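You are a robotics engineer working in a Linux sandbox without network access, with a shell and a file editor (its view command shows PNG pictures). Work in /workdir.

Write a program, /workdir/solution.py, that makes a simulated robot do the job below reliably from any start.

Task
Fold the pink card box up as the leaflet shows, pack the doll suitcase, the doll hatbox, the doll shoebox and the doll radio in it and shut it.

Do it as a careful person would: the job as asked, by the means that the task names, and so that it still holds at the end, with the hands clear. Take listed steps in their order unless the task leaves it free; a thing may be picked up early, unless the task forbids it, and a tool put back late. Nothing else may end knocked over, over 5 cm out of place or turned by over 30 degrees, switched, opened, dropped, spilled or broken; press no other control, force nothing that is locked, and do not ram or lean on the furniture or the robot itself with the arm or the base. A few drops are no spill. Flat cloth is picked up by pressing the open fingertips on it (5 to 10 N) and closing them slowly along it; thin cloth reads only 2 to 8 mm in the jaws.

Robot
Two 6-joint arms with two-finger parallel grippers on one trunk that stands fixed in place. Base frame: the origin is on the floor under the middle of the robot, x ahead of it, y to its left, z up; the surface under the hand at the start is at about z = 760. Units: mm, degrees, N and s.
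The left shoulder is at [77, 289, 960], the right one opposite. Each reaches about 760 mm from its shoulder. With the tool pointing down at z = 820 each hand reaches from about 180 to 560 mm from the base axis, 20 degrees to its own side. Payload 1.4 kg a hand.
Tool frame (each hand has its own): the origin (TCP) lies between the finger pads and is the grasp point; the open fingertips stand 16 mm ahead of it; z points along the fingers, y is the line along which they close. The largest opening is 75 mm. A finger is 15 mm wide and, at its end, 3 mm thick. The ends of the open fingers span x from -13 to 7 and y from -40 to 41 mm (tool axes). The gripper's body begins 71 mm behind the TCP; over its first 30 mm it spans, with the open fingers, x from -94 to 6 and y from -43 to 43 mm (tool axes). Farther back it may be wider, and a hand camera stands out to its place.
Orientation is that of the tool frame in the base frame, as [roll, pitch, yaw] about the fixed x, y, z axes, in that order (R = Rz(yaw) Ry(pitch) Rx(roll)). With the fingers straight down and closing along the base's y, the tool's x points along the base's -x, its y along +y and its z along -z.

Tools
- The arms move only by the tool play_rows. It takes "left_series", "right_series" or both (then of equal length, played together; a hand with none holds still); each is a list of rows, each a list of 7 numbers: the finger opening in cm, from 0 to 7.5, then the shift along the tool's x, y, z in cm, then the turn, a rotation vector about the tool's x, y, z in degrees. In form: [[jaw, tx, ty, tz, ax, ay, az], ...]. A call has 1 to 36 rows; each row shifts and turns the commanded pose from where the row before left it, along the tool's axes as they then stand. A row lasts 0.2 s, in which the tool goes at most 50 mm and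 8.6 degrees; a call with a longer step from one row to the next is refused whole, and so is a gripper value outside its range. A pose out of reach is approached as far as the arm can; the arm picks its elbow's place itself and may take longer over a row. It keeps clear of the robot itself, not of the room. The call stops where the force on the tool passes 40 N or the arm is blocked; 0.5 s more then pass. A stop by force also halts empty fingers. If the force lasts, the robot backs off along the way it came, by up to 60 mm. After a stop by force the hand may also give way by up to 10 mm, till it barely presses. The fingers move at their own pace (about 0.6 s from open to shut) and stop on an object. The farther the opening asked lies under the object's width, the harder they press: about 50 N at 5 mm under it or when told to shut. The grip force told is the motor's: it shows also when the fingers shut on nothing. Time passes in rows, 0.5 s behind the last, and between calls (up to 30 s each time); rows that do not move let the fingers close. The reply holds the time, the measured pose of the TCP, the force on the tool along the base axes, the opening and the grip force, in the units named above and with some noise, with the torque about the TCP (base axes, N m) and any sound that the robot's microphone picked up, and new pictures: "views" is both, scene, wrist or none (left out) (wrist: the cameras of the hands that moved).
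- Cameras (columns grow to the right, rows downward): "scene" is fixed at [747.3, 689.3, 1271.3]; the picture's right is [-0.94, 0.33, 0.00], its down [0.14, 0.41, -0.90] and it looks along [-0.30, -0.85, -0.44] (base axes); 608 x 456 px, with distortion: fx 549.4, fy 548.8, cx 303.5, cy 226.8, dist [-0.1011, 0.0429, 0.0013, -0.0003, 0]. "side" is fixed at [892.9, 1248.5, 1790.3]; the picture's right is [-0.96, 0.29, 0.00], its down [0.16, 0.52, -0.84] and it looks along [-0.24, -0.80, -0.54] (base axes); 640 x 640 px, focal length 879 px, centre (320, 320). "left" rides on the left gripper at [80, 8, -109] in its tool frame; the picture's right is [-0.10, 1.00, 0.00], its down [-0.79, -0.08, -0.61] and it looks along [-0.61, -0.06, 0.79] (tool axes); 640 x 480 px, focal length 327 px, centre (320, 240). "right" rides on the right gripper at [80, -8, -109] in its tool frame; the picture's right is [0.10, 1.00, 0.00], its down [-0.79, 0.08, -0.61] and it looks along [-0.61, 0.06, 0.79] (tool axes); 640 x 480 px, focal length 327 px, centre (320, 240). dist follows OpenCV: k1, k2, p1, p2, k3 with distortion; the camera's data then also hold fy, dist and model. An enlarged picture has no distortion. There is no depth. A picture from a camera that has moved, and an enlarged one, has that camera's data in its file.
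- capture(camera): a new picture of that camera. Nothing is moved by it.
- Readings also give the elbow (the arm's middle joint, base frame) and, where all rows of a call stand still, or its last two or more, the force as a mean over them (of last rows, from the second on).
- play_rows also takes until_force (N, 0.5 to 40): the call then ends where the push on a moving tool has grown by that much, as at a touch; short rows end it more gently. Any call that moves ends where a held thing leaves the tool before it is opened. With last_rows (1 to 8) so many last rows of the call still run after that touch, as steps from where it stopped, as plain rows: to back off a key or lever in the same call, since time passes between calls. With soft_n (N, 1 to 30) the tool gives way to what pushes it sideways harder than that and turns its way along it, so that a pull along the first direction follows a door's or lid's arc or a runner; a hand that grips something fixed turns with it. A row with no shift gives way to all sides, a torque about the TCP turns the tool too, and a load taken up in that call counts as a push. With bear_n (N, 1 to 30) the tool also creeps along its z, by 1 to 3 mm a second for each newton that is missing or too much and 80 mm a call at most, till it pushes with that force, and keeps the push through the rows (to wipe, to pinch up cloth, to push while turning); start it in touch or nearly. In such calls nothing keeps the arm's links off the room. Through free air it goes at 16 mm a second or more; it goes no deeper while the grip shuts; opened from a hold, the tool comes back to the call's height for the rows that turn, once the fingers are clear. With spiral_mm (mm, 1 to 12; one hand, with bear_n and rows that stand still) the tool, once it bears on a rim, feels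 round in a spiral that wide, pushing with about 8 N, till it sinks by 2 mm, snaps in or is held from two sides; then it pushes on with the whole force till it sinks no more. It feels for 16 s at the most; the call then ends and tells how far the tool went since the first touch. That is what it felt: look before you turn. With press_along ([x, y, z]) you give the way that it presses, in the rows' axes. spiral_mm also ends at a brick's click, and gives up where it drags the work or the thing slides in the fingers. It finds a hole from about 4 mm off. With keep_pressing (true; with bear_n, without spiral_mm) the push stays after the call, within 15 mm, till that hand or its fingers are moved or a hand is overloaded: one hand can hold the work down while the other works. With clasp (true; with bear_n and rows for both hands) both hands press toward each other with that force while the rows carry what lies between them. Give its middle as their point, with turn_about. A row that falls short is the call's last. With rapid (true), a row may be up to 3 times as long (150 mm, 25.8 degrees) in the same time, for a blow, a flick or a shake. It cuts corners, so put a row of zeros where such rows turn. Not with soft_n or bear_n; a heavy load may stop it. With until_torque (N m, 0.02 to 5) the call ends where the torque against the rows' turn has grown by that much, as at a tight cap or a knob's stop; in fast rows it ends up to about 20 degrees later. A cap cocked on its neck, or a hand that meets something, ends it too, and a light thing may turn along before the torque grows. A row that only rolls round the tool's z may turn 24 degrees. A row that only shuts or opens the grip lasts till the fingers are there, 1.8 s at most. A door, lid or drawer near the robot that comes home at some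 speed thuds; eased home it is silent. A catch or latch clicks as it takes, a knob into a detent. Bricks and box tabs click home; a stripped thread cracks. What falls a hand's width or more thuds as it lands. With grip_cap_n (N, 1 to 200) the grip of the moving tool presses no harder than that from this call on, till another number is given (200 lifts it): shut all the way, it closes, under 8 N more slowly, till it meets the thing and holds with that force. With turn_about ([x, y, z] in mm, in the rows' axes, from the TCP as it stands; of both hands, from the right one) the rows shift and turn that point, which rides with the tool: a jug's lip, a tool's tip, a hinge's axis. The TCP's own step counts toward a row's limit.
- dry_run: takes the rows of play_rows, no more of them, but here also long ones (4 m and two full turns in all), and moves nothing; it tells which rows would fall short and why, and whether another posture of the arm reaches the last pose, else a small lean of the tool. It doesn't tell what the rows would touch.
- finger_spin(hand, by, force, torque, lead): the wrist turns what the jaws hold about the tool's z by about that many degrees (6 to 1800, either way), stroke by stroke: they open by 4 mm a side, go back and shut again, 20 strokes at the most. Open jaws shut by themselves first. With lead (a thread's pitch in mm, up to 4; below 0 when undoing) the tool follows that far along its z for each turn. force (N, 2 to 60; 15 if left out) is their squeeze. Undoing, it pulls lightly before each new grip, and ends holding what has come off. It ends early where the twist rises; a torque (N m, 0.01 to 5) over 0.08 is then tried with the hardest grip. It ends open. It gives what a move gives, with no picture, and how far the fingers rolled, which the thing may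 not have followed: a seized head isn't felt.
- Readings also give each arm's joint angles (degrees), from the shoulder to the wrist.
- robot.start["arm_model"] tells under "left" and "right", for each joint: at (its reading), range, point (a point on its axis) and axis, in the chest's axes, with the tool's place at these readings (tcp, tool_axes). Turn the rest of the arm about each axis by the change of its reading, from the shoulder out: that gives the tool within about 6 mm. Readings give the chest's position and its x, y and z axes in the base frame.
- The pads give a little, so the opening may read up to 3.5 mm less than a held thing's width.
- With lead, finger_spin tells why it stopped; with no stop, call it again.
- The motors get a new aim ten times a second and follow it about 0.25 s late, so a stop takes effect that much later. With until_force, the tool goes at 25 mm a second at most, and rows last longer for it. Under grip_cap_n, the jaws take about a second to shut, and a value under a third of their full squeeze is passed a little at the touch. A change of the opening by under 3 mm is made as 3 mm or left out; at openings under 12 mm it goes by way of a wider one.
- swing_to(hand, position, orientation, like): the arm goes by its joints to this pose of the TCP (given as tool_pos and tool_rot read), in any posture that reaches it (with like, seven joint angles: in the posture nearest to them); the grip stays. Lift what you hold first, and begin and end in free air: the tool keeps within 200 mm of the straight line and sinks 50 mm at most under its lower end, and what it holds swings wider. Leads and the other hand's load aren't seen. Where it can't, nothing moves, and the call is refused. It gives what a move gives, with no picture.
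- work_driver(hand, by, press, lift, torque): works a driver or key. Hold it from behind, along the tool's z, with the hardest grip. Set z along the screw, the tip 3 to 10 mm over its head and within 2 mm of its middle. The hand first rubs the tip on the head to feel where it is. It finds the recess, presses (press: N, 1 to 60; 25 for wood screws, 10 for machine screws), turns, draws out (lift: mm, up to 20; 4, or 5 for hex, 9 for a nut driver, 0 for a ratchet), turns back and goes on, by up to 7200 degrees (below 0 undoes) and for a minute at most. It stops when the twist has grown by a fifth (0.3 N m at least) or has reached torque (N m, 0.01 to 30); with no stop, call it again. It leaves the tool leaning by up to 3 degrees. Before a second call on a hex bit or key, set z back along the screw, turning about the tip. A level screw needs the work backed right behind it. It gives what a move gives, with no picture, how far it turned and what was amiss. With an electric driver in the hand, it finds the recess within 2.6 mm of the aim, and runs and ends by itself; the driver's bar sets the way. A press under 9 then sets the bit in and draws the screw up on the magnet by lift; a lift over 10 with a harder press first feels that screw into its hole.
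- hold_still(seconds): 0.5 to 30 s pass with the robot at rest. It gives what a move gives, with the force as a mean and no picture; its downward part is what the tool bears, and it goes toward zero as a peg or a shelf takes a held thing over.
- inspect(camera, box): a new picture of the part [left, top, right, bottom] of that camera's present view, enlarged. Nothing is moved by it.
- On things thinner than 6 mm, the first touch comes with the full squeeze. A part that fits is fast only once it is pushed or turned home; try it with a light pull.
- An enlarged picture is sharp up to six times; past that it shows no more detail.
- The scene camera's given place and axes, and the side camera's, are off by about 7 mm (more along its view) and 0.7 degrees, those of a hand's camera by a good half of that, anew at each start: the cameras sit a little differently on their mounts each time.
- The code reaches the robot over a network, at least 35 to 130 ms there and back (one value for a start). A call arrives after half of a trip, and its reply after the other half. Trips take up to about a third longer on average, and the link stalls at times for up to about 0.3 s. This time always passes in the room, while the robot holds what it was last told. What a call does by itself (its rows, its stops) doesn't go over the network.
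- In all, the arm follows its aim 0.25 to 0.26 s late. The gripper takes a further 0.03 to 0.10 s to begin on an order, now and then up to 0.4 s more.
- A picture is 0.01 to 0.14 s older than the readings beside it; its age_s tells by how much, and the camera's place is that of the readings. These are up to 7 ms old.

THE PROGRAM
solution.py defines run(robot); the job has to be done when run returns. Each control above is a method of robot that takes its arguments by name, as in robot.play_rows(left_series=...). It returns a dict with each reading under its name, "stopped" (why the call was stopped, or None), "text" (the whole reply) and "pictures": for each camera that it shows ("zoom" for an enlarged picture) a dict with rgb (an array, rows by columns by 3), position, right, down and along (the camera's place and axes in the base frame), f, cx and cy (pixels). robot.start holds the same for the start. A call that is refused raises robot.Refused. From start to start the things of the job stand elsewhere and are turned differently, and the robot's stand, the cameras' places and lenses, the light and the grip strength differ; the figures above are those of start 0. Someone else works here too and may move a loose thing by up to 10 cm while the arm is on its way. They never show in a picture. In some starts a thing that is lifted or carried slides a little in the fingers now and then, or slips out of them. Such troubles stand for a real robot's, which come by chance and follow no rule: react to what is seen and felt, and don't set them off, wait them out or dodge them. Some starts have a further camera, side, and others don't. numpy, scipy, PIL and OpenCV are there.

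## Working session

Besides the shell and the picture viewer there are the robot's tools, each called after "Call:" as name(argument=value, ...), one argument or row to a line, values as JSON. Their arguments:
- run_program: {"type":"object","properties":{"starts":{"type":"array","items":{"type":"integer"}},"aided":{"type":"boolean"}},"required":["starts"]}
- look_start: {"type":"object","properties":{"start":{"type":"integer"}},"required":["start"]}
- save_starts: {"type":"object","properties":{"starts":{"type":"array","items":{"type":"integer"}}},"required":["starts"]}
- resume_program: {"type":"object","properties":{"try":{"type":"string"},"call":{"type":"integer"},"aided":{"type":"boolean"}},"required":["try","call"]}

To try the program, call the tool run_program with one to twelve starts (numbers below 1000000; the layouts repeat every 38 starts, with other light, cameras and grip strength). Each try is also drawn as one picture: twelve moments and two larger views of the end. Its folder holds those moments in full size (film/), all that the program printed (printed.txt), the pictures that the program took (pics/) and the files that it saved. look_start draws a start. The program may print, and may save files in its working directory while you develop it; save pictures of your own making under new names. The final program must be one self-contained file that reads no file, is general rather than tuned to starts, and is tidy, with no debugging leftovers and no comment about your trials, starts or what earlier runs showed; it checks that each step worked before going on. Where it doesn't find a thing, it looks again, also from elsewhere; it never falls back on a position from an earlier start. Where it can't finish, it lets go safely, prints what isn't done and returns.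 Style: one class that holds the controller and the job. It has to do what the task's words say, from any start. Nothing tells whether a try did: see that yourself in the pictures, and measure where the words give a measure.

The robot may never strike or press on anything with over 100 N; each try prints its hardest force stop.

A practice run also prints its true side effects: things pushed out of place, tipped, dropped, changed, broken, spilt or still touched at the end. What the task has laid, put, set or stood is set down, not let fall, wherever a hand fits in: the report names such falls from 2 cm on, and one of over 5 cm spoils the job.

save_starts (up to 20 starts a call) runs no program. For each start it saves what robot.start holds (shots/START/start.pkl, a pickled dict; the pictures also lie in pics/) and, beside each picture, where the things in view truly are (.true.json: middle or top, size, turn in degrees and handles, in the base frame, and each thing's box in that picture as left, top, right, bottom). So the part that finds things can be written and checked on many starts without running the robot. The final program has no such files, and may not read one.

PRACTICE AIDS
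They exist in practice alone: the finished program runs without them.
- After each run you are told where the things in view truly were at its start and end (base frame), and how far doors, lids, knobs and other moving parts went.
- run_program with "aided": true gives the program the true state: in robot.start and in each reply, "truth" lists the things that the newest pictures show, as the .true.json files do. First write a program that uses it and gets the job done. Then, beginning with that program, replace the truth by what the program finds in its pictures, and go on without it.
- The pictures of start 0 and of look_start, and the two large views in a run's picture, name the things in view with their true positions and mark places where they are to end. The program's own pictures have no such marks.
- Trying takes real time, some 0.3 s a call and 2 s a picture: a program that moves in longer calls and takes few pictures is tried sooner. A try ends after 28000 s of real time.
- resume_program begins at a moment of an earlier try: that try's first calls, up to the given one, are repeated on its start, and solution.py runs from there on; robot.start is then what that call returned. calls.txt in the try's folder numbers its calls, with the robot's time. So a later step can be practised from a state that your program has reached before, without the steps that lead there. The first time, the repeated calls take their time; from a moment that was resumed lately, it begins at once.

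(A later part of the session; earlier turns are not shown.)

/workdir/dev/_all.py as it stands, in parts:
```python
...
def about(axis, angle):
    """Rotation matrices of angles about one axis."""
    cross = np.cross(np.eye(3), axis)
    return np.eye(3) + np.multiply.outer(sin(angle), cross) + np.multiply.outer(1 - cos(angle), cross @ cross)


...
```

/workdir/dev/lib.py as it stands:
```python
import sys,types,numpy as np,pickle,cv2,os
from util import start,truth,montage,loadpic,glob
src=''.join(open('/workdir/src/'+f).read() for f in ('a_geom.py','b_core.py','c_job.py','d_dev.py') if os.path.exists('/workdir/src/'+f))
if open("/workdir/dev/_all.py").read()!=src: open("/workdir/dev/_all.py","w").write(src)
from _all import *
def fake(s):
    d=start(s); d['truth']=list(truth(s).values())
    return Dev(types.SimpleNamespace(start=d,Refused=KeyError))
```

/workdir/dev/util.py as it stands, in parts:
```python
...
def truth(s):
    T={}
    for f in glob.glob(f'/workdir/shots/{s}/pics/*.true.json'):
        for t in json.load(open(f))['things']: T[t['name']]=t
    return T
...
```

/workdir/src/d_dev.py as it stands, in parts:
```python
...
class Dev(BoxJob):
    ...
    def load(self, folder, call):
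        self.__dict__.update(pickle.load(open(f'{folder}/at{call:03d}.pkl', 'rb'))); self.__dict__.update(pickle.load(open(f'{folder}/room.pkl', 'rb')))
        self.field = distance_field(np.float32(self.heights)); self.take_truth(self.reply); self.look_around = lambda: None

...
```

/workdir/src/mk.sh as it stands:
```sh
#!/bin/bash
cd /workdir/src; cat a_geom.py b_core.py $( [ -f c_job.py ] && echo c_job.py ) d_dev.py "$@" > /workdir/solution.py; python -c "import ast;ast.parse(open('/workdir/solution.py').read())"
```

```bash
cd /workdir/dev; grep -n "def raised\|def step_on\|def at_poses" ../src/*.py; python - <<'E'
from lib import *
print(list(truth(25)))
for s in (0,12,17,22,25,28,3,35,4):
    f=f'/workdir/runs/079_start{s}'; d=pickle.load(open(sorted(glob.glob(f+'/at???.pkl'))[0],'rb'))['tr']; t=d['twist tie']; T=truth(s)
    out=[]
    for k in T:
        if 'tray' in k or 'leaflet' in k or 'mirror' in k: out.append((k[:8],np.round((np.array(t['centre'])-T[k]['centre'])@about(Z,T[k]['yaw']))[:2].tolist(),round(t['yaw']-T[k]['yaw'])))
    print(s,out)
E
```

```text
../src/a_geom.py:406:def at_poses(measure, poses, points):
../src/b_core.py:486:    def raised(self, hand, q, opening, other):
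../src/c_job.py:543:    def step_on(self, hand, move):
['pink card box', 'doll suitcase', 'pink card box inside', 'doll hatbox', 'doll shoebox', 'doll radio', 'pink card box inner wall', 'pink card box wall top', 'pink card box front wall', 'pink card box right front ear', 'pink card box right side', 'pink card box left front ear', 'pink card box left side', 'pink card box back wall', 'pink card box right back ear', 'small white tray']
0 []
12 []
17 []
22 []
25 [('small wh', [-94.0, 191.0], -294)]
28 []
3 [('small wh', [-55.0, -231.0], -146)]
35 []
4 []
```

```bash
cd /workdir/src && ./mk.sh e19.py && cat e19.py && wc -l *.py | tail -30 && ls /workdir/dev | head -80
```

```text
def run(robot):
    Dev(robot).go()
  1036 c_job.py
   134 d_dev.py
    15 e1.py
    10 e10.py
     6 e11.py
    16 e12.py
     8 e13.py
    39 e14.py
    27 e15.py
    14 e16.py
     6 e17.py
    15 e18.py
     4 e19.py
    43 e2.py
    23 e20.py
    13 e21.py
     5 e22.py
    34 e23.py
    25 e24.py
    43 e25.py
    41 e26.py
    37 e27.py
    28 e3.py
    30 e4.py
    16 e5.py
    16 e6.py
    13 e7.py
    15 e8.py
     6 e9.py
  3189 total
_all.py
a_geom_old13.py
a_geom_old14.py
a_geom_old15.py
ang.py
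b_core_old1.py
b_core_old11.py
b_core_old12.py
b_core_old13.py
b_core_old14.py
b_core_old15.py
b_core_old5.py
base0.py
base1.py
c_job_old.py
c_job_old10.py
c_job_old11.py
c_job_old12.py
c_job_old13.py
c_job_old14.py
c_job_old15.py
c_job_old2.py
c_job_old3.py
c_job_old4.py
c_job_old5.py
c_job_old6.py
c_job_old9.py
cal_009_start25.pkl
cal_009_start34.pkl
ch1.py
ch2.py
ch3.py
ch4.py
d_dev_old1.py
e1.py
e2.py
e3.py
e4.py
ed.py
ev.py
foldcal.py
foldcal2.py
kin.py
lg.py
lib.py
lk.py
maps
maps.py
mem.py
mis.py
mkmaps.py
mkmaps2.py
mont.py
mosaic.png
o.txt
o1.py
o2.py
o3.py
o4.py
off.py
off_old.py
offall.sh
offsum.py
p1.py
p2.py
p3.py
p4.py
pk.py
qa.py
qe.py
qs.py
real
sh.sh
sp.py
spe.py
st.py
st.sh
st2.py
st3.py
sv.py
```

```bash
cd /workdir/src && cat c_job.py
```

```text
    # ------------------------------------------------------------ choosing poses

    def options(self, hand, move, count):
        """The best of a move's variants that this hand can do: their numbers, joint readings and merits."""
        move.axes = np.broadcast_to(move.axes, move.places.shape + (3,))
        q, room = self.joints(hand, move.places, move.axes)
        room = room.min(1)
        merit, reached = move.merit + .3 * np.minimum(room, 18), np.nonzero(room > 5)[0]
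        for failed in self.failed[hand]:
            merit -= 7 * np.exp(-((q[:, 1] - failed) ** 2).sum(1) / 40 ** 2)
        for k, load in getattr(move, 'loads', {}).items():
            extra = self.push(hand, q[reached, k], load)
            give = shift_by(hand, q[reached, k], extra) / GIVE
            merit[reached] -= 12 * np.maximum(give - .8, 0)
            room[reached] *= (give < 1.3) & (joint_room(q[reached, k] + extra) > 2)
        order, slacks = np.argsort(self.random.normal(size=len(room)) * (1 + count / 50) - merit), np.full(len(room), 8.)
        order, found = order[room[order] > 5], np.zeros(0, int)
        for first in range(0, min(len(order), 1500), 4 * count):
            keep = order[first:first + 4 * count]
            for k, (jaw, shape) in enumerate(zip(move.jaws, move.shapes)):
                if len(keep):
                    gaps = self.gaps(hand, q[keep, k], jaw, shape, skip=('arm', *move.skip))
                    slack = np.min([gap for name, gap in gaps.items() if name not in move.touch], 0)
                    slacks[keep] = np.minimum(slacks[keep], slack)
                    keep = keep[(slack > 1.5) & (np.min(list(gaps.values()), 0) > -3)]
            for k, load in getattr(move, 'loads', {}).items():
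                keep = keep[self.beam_gap(hand, q[keep, k] + self.push(hand, q[keep, k], load)) > 4]
            if hasattr(move, 'beside'):
                apart = self.apart(hand, q[keep, -3:, None], 0, move.beside, 74).min((1, 2))
                merit[keep] += .3 * np.minimum(apart - 20, 0)
                keep = keep[apart > -15]
            found = np.r_[found, keep]
            if len(found) >= count:
                break
        merit += .5 * (slacks - 8)
        found = found[np.argsort(-merit[found])][:count]
        return found, q[found], merit[found]

    def pins(self, region):
        """A move in which the shut fingers come down between two corners, on flat card or on the front wall's top."""
        axes = self.leans(50, 9000 if region == RIM else 2500)
        spots = np.c_[self.random.uniform(*region, (len(axes), 2)), np.full(len(axes), 51. if region == RIM else 3.)]
        tips = foremost(axes, -Z) + np.outer(-2 * np.sign(axes[:, 2, 1]), Y)
        under = [name for name in NAMES if panel_gap(self.shape(), name, spots).min() < 8 and (region == RIM or abs(self.angle(name)) < 20)]
        merit = -.1 * acos(-axes[:, 2, 2]) - .02 * np.linalg.norm(spots[:, :2] - np.mean(region, 0), axis=1)
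        return SimpleNamespace(places=(spots - apply(axes, tips))[:, None] + [30 * Z, 0 * Z], axes=axes[:, None].repeat(2, 1),
                               merit=merit, jaws=[0, 0], touch=('table', *under), skip=(), spot=spots, tip=tips)

    def holds(self, move):
        """Ways to hold the box down in a move's region, while it goes through its shapes."""
        held = move.shapes[:getattr(move, 'release', None)]
        shapes = [self.shape(), *held[::-max(1, len(held) // 5)]]
        keys, ways = np.minimum(range(len(shapes)), 1), [self.pins(move.region)]
        if self.hold and np.array_equal(np.clip(self.hold.spot[:2], *move.region), self.hold.spot[:2]):
            ways.insert(0, varied(self.hold, merit=np.array([6.]), places=self.hold.places[None], axes=self.hold.axes[None], kept=True))
        return [varied(way, places=way.places[:, keys], axes=way.axes[:, keys], shapes=shapes, jaws=0 * keys, loads={1: move.press})
                for way in ways]

    def card_clear(self, poses, move):
        """For each pose of the box, whether the card that a move raises stays clear of the things around."""
        points, now = np.array([card_points(shape) for shape in move.shapes[::-2]]), card_points(self.shape())
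        points = points[points[..., 2] > now[:, 2] + 12][::3]
        return (self.field[cells(in_room(poses, points))] > 0).all(1)

    def choose(self, moves):
        """The best hand and variant among some moves, its joint readings, and the other hand's hold if one is needed."""
        @lru_cache(None)
        def helps(hand, k):
            ways = [way for way in self.holds(moves[k]) if getattr(way, 'hand', hand) == hand]
            return [(way, *self.options(hand, way, 200 // len(ways))) for way in ways]

        @lru_cache(None)
        def sequels(hand, k):
            return self.options(hand, moves[k].sequel, 60)[1]

        choices, best = [], (-np.inf,)
        for k, move in enumerate(moves):
            for hand in [*getattr(move, 'hands', SIDE)] * int(self.card_clear(self.x[None, BOX], move)[0]):
                choices += [(merit, hand, k, number, q) for number, q, merit in zip(*self.options(hand, move, 24))]
        for merit, hand, k, number, q in sorted(choices, key=lambda choice: -choice[0]):
            move, other = moves[k], OTHER[hand]
            if not hasattr(move, 'region'):
                return hand, variant(move, number), q, None
            if hasattr(move, 'sequel') and (self.apart(hand, q[-3:-1, None, None], 74, sequels(other, k), 0).min((0, 2)) > 8).sum() < 4:
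                continue
            for way, held, held_q, held_merit in helps(other, k):
                both = merit + held_merit + 4
                if hasattr(move, 'out'):
                    both -= .1 * abs(np.cross(np.reshape(way.spot, (-1, 3))[held] - move.places[number, 1], move.out)[:, 2])
                both = self.side_by_side(hand, move, q, held_q, both, best[0] + 1)
                if both.max(initial=-np.inf) > best[0]:
                    hold = self.hold if hasattr(way, 'kept') else varied(variant(way, held[both.argmax()]), hand=other)
                    best = both.max(), hand, variant(move, number), q, hold
        if len(best) == 1:
            raise OutOfReach('no pose of the arms reaches the place')
        return best[1:]

    def side_by_side(self, hand, move, q, held_q, merit, least):
        """The merits of holds during a move, lowered where the arms come close; holds under the least are ruled out.
        The robot also keeps apart the poses that the arms are sent to in order to push."""
        held_q = np.concatenate([held_q[:, :2], held_q[:, 1:2] + self.push(OTHER[hand], held_q[:, 1:2], move.press)], 1)
        last = getattr(move, 'release', len(q)) - 1
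        poses = [(k, q[k], 0) for k in (0, *range(last, 0, -2))] + \
                [(k, q[k] + self.push(hand, q[k], load), 5) for k, load in getattr(move, 'loads', {}).items()]
        lowered = merit.copy()
        for k, pose, ease in poses:
            rest = lowered > least
            if rest.any():
                apart = (self.apart(hand, pose, move.jaws[k], held_q[rest][:, [1, 2] if k else [0, 0]], 0) + [ease, 5]).min(1)
                lowered[rest] = np.where(apart > 5, np.minimum(lowered[rest], merit[rest] - 4 + .2 * apart), -np.inf)
        return np.where(lowered > least, lowered, -np.inf)

    def arrange(self, moves):
        """Chooses a hand and a variant among some moves, holds the box with the other hand if the move asks for
        that, and brings the hand to the move's first pose."""
        hand, move, q, hold = self.choose(moves)
        self.failed[hand].append(q[1])
        self.bent.update(self.unsure)
        ends = {hand: (q[0], move.jaws[0])}
        if hold is None or hold is not self.hold:
            self.unpin()
            if hold:
                ends[hold.hand] = self.joints(hold.hand, hold.places[0], hold.axes[0])[0], 0
                self.failed[hold.hand].append(ends[hold.hand][0])
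            elif self.apart(hand, q, 75, self.reading(OTHER[hand]), 75).min() < 25:
                ends[OTHER[hand]] = PARK, self.jaw[OTHER[hand]]
        self.bring(ends)
        self.confirm(*self.unsure)
        if hold:
            self.pin(hold, move.press)
        return hand, move

    def confirm(self, *names):
        """Makes sure that the box and these of its creases are still as they were when a move was planned."""
        pose, angles = self.x[BOX], self.angles()
        quality, _ = self.update(self.snapshots(), [], names)
        if quality < 0 or (abs(self.x[BOX] - pose) > [9, 9, 4]).any() or abs(self.angles() - angles).max() > 12:
            raise Moved("the box isn't as it was")

    def bring(self, ends, margin=10):
        """Takes the hands to their joint readings and openings, one after the other, parking one if it is in the way."""
        orders = [[(hand, *ends[hand]) for hand in order] for order in permutations(ends)]
        parked = {hand: (hand, PARK, self.jaw[hand]) for hand in ends}
        orders += [[parked[order[-1][0]], *order] for order in orders] + \
                  [[parked[step[0]] for step in order] + order for order in orders if len(order) > 1]
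        for (more, tries), order in product(((12, 0), (12, 60), (0, 60), (0, 400)), orders):
            state, ways = {hand: (self.reading(hand), self.opening(hand)) for hand in SIDE}, []
            for hand, end, jaw in order:
                opening, other = max(jaw, state[hand][1]), state[OTHER[hand]]
                up, down = (self.raised(hand, q, opening, other) for q in (state[hand][0], end))
                way = self.apart(hand, end, opening, *other) > 3 and self.way_between(hand, up, down, opening, margin + more, other, tries)
                if not way:
                    break
                state[hand] = end, jaw
                ways.append([up, *way, end])
            else:
                for (hand, _, jaw), way in zip(order, ways):
                    self.travel(hand, way, jaw)
                return
        raise Trouble('the arms find no free way')

    def pin(self, hold, press):
        """Presses the box on the table with a force."""
        hand, place, tip = hold.hand, hold.places[1], hold.tip
        if not self.hold:
            place = place + self.lead(hand, [place + 9 * Z], [0 * Z], tip) * [1, 1, .5]
            self.follow(hand, [place - Z] * 3, forces=[-2 * Z, press * Z * .6, press], tip=tip, step=6)
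        if np.linalg.norm(self.force[hand] - press) > 1:
            self.follow(hand, self.tool(hand, self.goal[hand])[0], forces=press, tip=tip)
        self.hold, hold.press = hold, press
        if self.point(hand, tip)[2] < hold.spot[2] - 14 + .7 * press[2]:
            raise Trouble('the fingers slipped off the wall')

    def unpin(self):
        hold, self.hold = self.hold, None
        if hold:
            place = self.tool(hold.hand, self.goal[hold.hand])[0]
            self.follow(hold.hand, [place, place + 33 * Z], tip=hold.tip, step=9)

    # ------------------------------------------------------------ folding

    def upright(self, across, lean, pitch=35, count=1500):
        """Tool axes whose fingers close along a level direction and lean toward it, and the finger on that side."""
        side = self.random.choice([-1., 1.], count)
        y = np.outer(side, across)
        pitches = self.random.uniform(-pitch, pitch, count)
        axes = about(np.cross(Z, across), self.random.uniform(*lean, count)) @ about(across, pitches) @ \
            np.stack([np.cross(y, -Z), y, 0 * y - Z], -1)
        return axes, side, -.1 * abs(pitches)

    def edge_stroke(self, name, top, press=0, back=30):
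        """A move in which the outer finger's pad leads a panel's free edge from the table up and over. Then it goes back
        beyond the upright; from 27 mm on, the inner finger draws the panel with it."""
        (_, point, axis, *_), (length, along, region) = PANELS[name], STROKES[name]
        out, angles = np.cross(Z, axis), np.r_[0, 0, np.linspace(np.clip(self.angle(name), 8, 60), 78, 6), 90, 103, 120, 135, 150, 176]
        angles = np.r_[angles[angles < top - 4], top]
        axes, side, merit = self.upright(out, (4, 8))
        jaws = np.interp(angles, [45, 90], [60, 30])
        tips = foremost(axes, -Z)[:, None] + np.multiply.outer(np.outer(side, jaws / 2), Y)
        shift = self.random.uniform(*along, len(axes))
        radial, normal = (np.outer(f(angles), out) + np.outer(g(angles), Z) for f, g in ((cos, sin), (sin, lambda a: -cos(a))))
        path = point + 1.5 * normal + radial * np.where(angles < 82, length, length - 11)[:, None] \
            - np.outer(np.where(angles < 82, np.minimum(length * sin(angles), 7 + angles / 10), 0), Z + .1 * out)
        path[:2] += [5 * out + 30 * Z, 5 * out]
        return SimpleNamespace(places=path + np.outer(shift, abs(axis))[:, None] - apply(axes[:, None], tips), axes=axes[:, None],
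                               jaws=jaws, tips=tips, shapes=[self.shape()] * 2 + [self.shape(**{name: a}) for a in angles[2:]],
                               merit=merit - .03 * abs(shift - np.mean(along)), touch=('table', PANELS[name][0], 'base'),
                               skip=[other for other in NAMES if name in carriers(other)], angles=angles[2:], out=out, length=length,
                               name=name, region=region, press=TORQUE / length * out - 24 * Z, squash=press, back=back,
                               loads={1: -2.1 * TORQUE / length * out, 4: -2 * TORQUE / length * out, -1: -.8 * press * Z})

    def lift_edge(self, hand, move):
        """Lifts a panel that lies flat by the friction of a fingertip on its edge."""
        out, tip, length, angle, force = move.out, move.tips[0], move.length, 0, np.linalg.norm(move.loads[1])
        self.follow(hand, move.places[1] - [0 * Z, Z], move.axes[1], forces=[0 * Z, -2.5 * Z], tip=tip, step=5)
        self.follow(hand, self.stay(hand), forces=-force * out - 2 * Z, tip=tip)
        start, hinge = self.stay(hand), self.point(hand, tip) - length * out
        for goal in range(12, 80, 9):
            ahead, along, normal = about(np.cross(out, Z), np.array([goal, angle + 4, angle + 94])) @ out
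            self.follow(hand, start + length * (ahead - out), forces=TORQUE / length * min(angle / 14 + .5, 1) * normal - force * along, tip=tip, step=2)
            spoke = self.point(hand, tip) - hinge
            angle = atan2(spoke[2], spoke @ out)
            if angle > 34 or spoke @ along < length - 12:
                break
        self.follow(hand, [self.stay(hand) + 6 * Z, move.places[0] + 20 * Z + 4 * out], move.axes[1], tip=tip, step=6)

    def squash(self, hand, move):
        """Presses a panel that leans inward as far down as it goes, by force and not by way."""
        tip, axes = move.tips[-1], move.axes[-1]
        for share in (.3, .5, .75, 1, 1, 1):
            spoke = self.point(hand, tip) - PANELS[move.name][1]
            angle = 90 + atan2(-spoke @ move.out, spoke[2])
< truncated lines 234-781 >
...ach hand and pose of the box, roughly how many variants of these moves it can do."""
        found = {hand: np.zeros(len(poses)) for hand in SIDE}
        for move in moves:
            keep, axes = self.random.permutation(len(move.merit))[:8 * count], np.broadcast_to(move.axes, move.places.shape + (3,))
            keys = np.unique(np.linspace(1, len(move.jaws) - 1, 4).round().astype(int))
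            for k in keys:
                balls = hand_balls(round(move.jaws[k]))
                centres = move.places[keep, k, None] + balls[:, :3] @ np.swapaxes(axes[keep, k], 1, 2)
                gaps = self.card_gaps(centres, balls[:, 3] + LOOSE[:len(balls)], move.shapes[k], move.skip)
                keep = keep[np.min([gap + 4.5 * (name in move.touch) for name, gap in gaps.items()], 0) > 1.5]
            places, axes = move.places[keep[:count]], axes[keep[:count]]
            for hand in getattr(move, 'hands', SIDE):
                pose, number = np.indices((len(poses), len(places))).reshape(2, -1)
                for k in keys:
                    turns = about(Z, poses[:, 2])[pose]
                    place, tool = apply(turns, places[number, k]) + np.c_[poses[pose, :2], 0 * pose + TABLE], turns @ axes[number, k]
                    good = inverse(hand, place, tool)[1] > 9
                    for *centre, radius in BULK:
                        good[good] = self.field[cells(place[good] + tool[good] @ centre)] > radius
                    pose, number = pose[good], number[good]
                found[hand] += np.bincount(pose, np.exp(.25 * move.merit[keep[number]]), len(poses))
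        return found

    def chances(self, poses, moves):
        """For each pose of the box, a rough chance that the arms can do one of these moves."""
        def chance(*moves, count=90):
            return {hand: found / (found + 1.5) for hand, found in self.within_reach(poses, moves, count).items()}

        def with_help(move):
            helps = [chance(*self.holds(move), count=50)] + [chance(move.sequel) for _ in range(hasattr(move, 'sequel'))]
            both = [able * np.prod([other[OTHER[hand]] for other in helps], 0) for hand, able in chance(move).items()]
            return np.max(both, 0) * self.card_clear(poses, move)

        if not moves or hasattr(moves[0], 'anywhere'):
            return np.ones(len(poses))
        return np.max([with_help(move) for move in moves] if hasattr(moves[0], 'region') else list(chance(*moves).values()), 0)

    def tilt(self):
        """With its front wall up, the box is slid on its front edge, so that the lid clears low things."""
        return 7 * (self.angle('front') > 70)

    def ways(self, stride):
        """A lattice of poses of the box, with so many mm between them, and what it costs to slide it to each."""
        points, lifted = card_points(self.shape()), card_points(tilted(self.shape(), self.tilt()))
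        middle = (points.max(0) + points.min(0)) / 2 * [1, 1, 0]
        steps = np.stack(np.meshgrid(*[np.arange(-16, 17) * stride] * 2, np.arange(0, 360, stride / 1.8), indexing='ij'), -1)
        poses = (self.x[BOX] + steps).reshape(-1, 3)
        poses[:, :2] += (about(Z, self.x[2]) @ middle - about(Z, poses[:, 2]) @ middle)[:, :2]
        origin = np.ravel_multi_index((16, 16, 0), steps.shape[:3])
        room, near = np.full(len(poses), -1.), np.arange(len(poses))
        hits = (self.room_gaps(in_room(self.x[None, BOX], lifted)) == 0).sum()
        for every in (23, 5, 1):
            near = near[at_poses(lambda places: (self.field[cells(places)] == 0).sum(1), poses[near], lifted[::every]) <= hits]
        room[near] = at_poses(lambda places: (gaps := self.room_gaps(places)).min(1) - (gaps == 0).sum(1), poses[near], lifted)
        near = near[room[near] >= -hits]
        feet = in_room(poses[near], np.c_[PANELS['base'][3] * .8, np.zeros(4)])
        room[near] = np.minimum(room[near], self.table[cells(feet[..., :2])].min(1))
        grips = sum(self.within_reach(poses[near], self.wall_grips([]), 40).values())
        toll = np.full(len(poses), np.inf)
        toll[near] = (np.maximum(22 - room[near], 0) / 5) ** 3 + 12 / (grips + .01)
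        toll, cost = toll.reshape(steps.shape[:3]), np.full(steps.shape[:3], np.inf)
        cost.flat[origin], strides = 0, np.linalg.norm(np.indices((3, 3, 3)) - 1, axis=0)
        for _ in range(45):
            cost = np.minimum(cost, ndimage.grey_erosion(cost, structure=-strides, mode='wrap') + toll)
        return poses, cost

    def make_room(self, groups):
        """Slides the box to a pose in which a step of the first group can be done, and as many later steps as may be."""
        self.unpin()
        for stride in (18., 9., 12.):
            poses, cost = self.ways(stride)
            node = self.best_place(groups, poses, cost)
            if node is not None:
                return self.slide(poses[self.way_back(cost, node)])
        raise Trouble('the box has no place where the arms reach it')

    def best_place(self, groups, poses, cost):
        """The pose of a lattice in which the most steps can be done in a row, if there is one."""
        near = np.nonzero((cost.ravel() < 900) & (cost.ravel() > 0))[0]
        room = at_poses(lambda places: np.minimum(self.room_gaps(places), self.table[cells(places[..., :2])] + 15).min(1),
                        poses[near], card_points(self.shape()))
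        merit, chance, job = np.minimum(room, 30) / 15 - cost.flat[near] / 60, np.minimum(room / 8, 1), self.supposing()
        for group in groups:
            keep = np.argsort(-merit - 6 * chance)[:1200]
            near, merit, chance = near[keep], merit[keep], chance[keep]
            if chance.max(initial=0) < .05:
                break
            for rank, row in enumerate(-np.sort([-job.chances(poses[near], step.moves(job)) for step in group], 0)):
                chance = chance * row
                merit = merit + chance + (np.log(chance + 1e-9) if group is groups[0] and rank == 0 else 0)
            job = job.supposing(**{name: angle for step in group for name, angle in step.after.items()})
        best = 0, None
        for _ in range(min(10, len(near))):
            node = near[merit.argmax()]
            best = max(best, (self.supposing(poses[node]).steps_in_reach(groups), node), key=lambda pair: pair[0])
            if best[0] >= min(sum(map(len, groups)), (chance > .3).sum() * 99 + len(groups[0])):
                break
            merit -= 3 * np.exp(-(((poses[near] - poses[node]) / [40, 40, 15]) ** 2).sum(1))
        return best[1]

    def steps_in_reach(self, groups):
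        """How many steps can be done in a row where the box stands."""
        job, count = self, 0
        for group in groups:
            able = [job.can(step) for step in group]
            count += sum(able)
            if not all(able):
                break
            job = job.supposing(**{name: angle for step in group for name, angle in step.after.items()})
        return count

    def can(self, step):
        try:
            return bool(self.choose(step.moves(self)))
        except OutOfReach:
            return False

    @staticmethod
    def way_back(cost, node):
        """The lattice's poses on the cheapest way to one of them."""
        way, moves = [node], np.indices((3, 3, 3)).reshape(3, -1) - 1
        while cost.flat[way[0]] > 0:
            around = np.ravel_multi_index(np.array(np.unravel_index(way[0], cost.shape))[:, None] + moves, cost.shape, mode='wrap')
            way.insert(0, around[np.where(around == way[0], np.inf, cost.flat[around] + np.linalg.norm(moves, axis=0)).argmin()])
        return way[1:]

    def shift_box(self, pose):
        """Takes it that the box has come to a pose, with the items in it."""
        frames = {name: self.item_frame(name) for name in self.items if self.packed(name)}
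        self.x[BOX] = pose
        for name, (axes, foot) in frames.items():
            self.put(name, foot, atan2(axes[1, 0], axes[0, 0]))

    def slide(self, poses):
        """Slides the box through poses on the table, as far as one grip goes at a time."""
        while len(poses):
            (axes, origin), frames = self.box_frame(), self.shape()
            steps = [(np.eye(3), 0 * Z)] + [(axes.T @ new, (place - origin) @ axes) for new, place in map(self.box_frame, poses)]

            def grips(count):
                shapes = [(step, tilted(frames, self.tilt())) for step in steps[:count + 1]] + [(steps[count], frames)]
                return self.wall_grips([(swing @ turns, shifts @ swing.T + shift) for (swing, shift), (turns, shifts) in shapes])

            reached = [np.cumprod(self.joints(hand, move.places[:500], move.axes[:500])[1] > 9, 1).sum(1) - 3
                       for move in grips(len(poses)) for hand in SIDE]
            for count in range(np.clip(np.sort(np.ravel(reached))[-15], 1, len(poses)), 0, -1):
                try:
                    hand, move = self.arrange(grips(count))
                    break
                except OutOfReach:
                    continue
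            else:
                raise Trouble('no hand can slide the box on')
            self.take(hand, move)
            self.follow(hand, move.places[2:], move.axes[2:], step=8)
            self.shift_box(poses[count - 1])
            poses = poses[count:]
            self.let_go(hand)
            self.doubt(BOX, [8, 8, 3])
            self.look()

    # ------------------------------------------------------------ the job

    def steps(self):
        """The job, in groups of steps. The steps of a group may be taken in any order, unless one needs another."""
        def task(name, done, moves, action, needs=None, **after):
            return SimpleNamespace(name=name, done=done, moves=moves, action=action, needs=needs, after=after, tries=0, passed=False)

        def fold(name, least, rest, moves, action, title='', **more):
            def done():
                step.passed = self.angle(name) >= (.75 * least if step.passed else least)
                return step.passed or any(map(self.packed, self.items))

            step = task(name + title, done, lambda job: moves(job, step.tries), action, name + ' ajar' if not title else None, **{name: rest}, **more)
            return step

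        def ajar(name):
            return fold(name, 4.5, 10, lambda job, tries: job.ajar_moves(name, tries), self.set_ajar, ' ajar')

        def pack(name):
            return task(name, lambda: self.packed(name) and name not in self.fallen, lambda job: job.pack_moves(name),
                        lambda moves, _: (self.rake if moves and hasattr(moves[0], 'way') else self.carry)(moves))

        sides = [fold(name, 76, 90, lambda job, _, name=name: [job.edge_stroke(name, 176, 32)], self.fold_flat) for name in ('sideL', 'sideR')]
        ears = [fold(name, 78, 90, lambda job, _, name=name: [job.ear_move(name)], self.fold_ear) for name in ('rearL', 'rearR', 'earL', 'earR')]
        roll = task('front wall', lambda: self.clicks > 1 and self.angle('front') > 75, lambda job: [job.tab_move() if job.angle('front') > 80 else job.roll_move()],
                    self.roll_front, 'front ajar', front=90, top=81, inner=99)
        wings = [fold(name, 86, 95, lambda job, _, name=name: [job.edge_stroke(name, 176, 15, 8)], self.fold_flat) for name in ('wingL', 'wingR')]
        flap = fold('flap', 42, 55, lambda job, tries: [job.edge_stroke('flap', 108 + 8 * tries)], self.fold_flat)
        back = task('back wall', lambda: self.angle('back') > (12 if self.angle('lid') < 42 else 80), lambda job: job.back_moves(),
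                    self.break_back, back=28, lid=2)
        lid = task('lid', lambda: self.angle('back') + self.angle('lid') > 173, lambda job: [job.lid_move()], self.shut_lid, back=90, lid=90)
        return [sides + [ajar('sideL'), ajar('sideR')], ears, [ajar('front'), roll],
                wings + [flap, ajar('wingL'), ajar('wingR'), ajar('flap')], [back], [pack(name) for name in ITEMS], [lid]]

    def advance(self, groups):
        """Takes a step of the first group, or moves the box so that one can be taken."""
        for step in 3 * sorted(groups[0], key=lambda step: step.tries):
            if step.tries == 5:
                raise GivenUp(f'the {step.name} did not come right')
            with suppress(OutOfReach):
                self.trace('STEP', step.name)
                self.unsure = list(step.after)
                step.action(step.moves(self), step.tries)
                step.tries += 1
                if step.done():
                    self.failed = {hand: [] for hand in SIDE}
                return
        self.unsure = []
        self.make_room(groups)

    def withdraw(self):
        """Lets go and lifts the hands off the work."""
        hold, self.hold = self.hold, None
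        for hand in sorted(SIDE, key=lambda hand: bool(hold) and hand == hold.hand):
            if self.tool(hand)[0][2] < 90 or self.clearance(hand, self.reading(hand), self.opening(hand), skip=('arm',)) < 3:
                with suppress(Stopped):
                    self.follow(hand, self.stay(hand))
                    place, axes = self.tool(hand)
                    if self.opening(hand) > 2:
                        self.clamp(hand, min(self.opening(hand) + 18, 75))
                    self.follow(hand, [place + 12 * (Z - axes[:, 2]), place + 60 * Z - 25 * axes[:, 2]], step=7)

    def work(self):
        """Takes the steps until all are done. One that has come undone is taken again."""
        def to_do():
            left = [[step for step in group if not step.done()] for group in groups]
            names = [step.name for group in left for step in group]
            return [part for group in left for later in (False, True) if (part := [step for step in group if (step.needs in names) == later])]

        groups, troubles, upset = [], 0, False
        try:
            self.look_around()
            groups = self.steps()
            for _ in range(90):
                try:
                    if upset:
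                        self.withdraw()
                        self.look(**{name: self.angle(name) for name in self.unsure})
                        upset = False
                    if not to_do():
                        break
                    self.advance(to_do())
                except Trouble as trouble:
                    print(trouble)
                    troubles, upset = troubles + (.3 if isinstance(trouble, Moved) else 1), True
                    if troubles > 10:
                        raise GivenUp('too much goes wrong') from trouble
        except (GivenUp, Trouble) as trouble:
            print(trouble)
            self.withdraw()
        with suppress(Trouble):
            self.unpin()
            self.bring({hand: (PARK, 75) for hand in SIDE})
        left = [step.name for group in to_do() for step in group] if groups else ['everything']
        print('not done: ' + ', '.join(left) if left else 'the box is folded, packed and shut')
```

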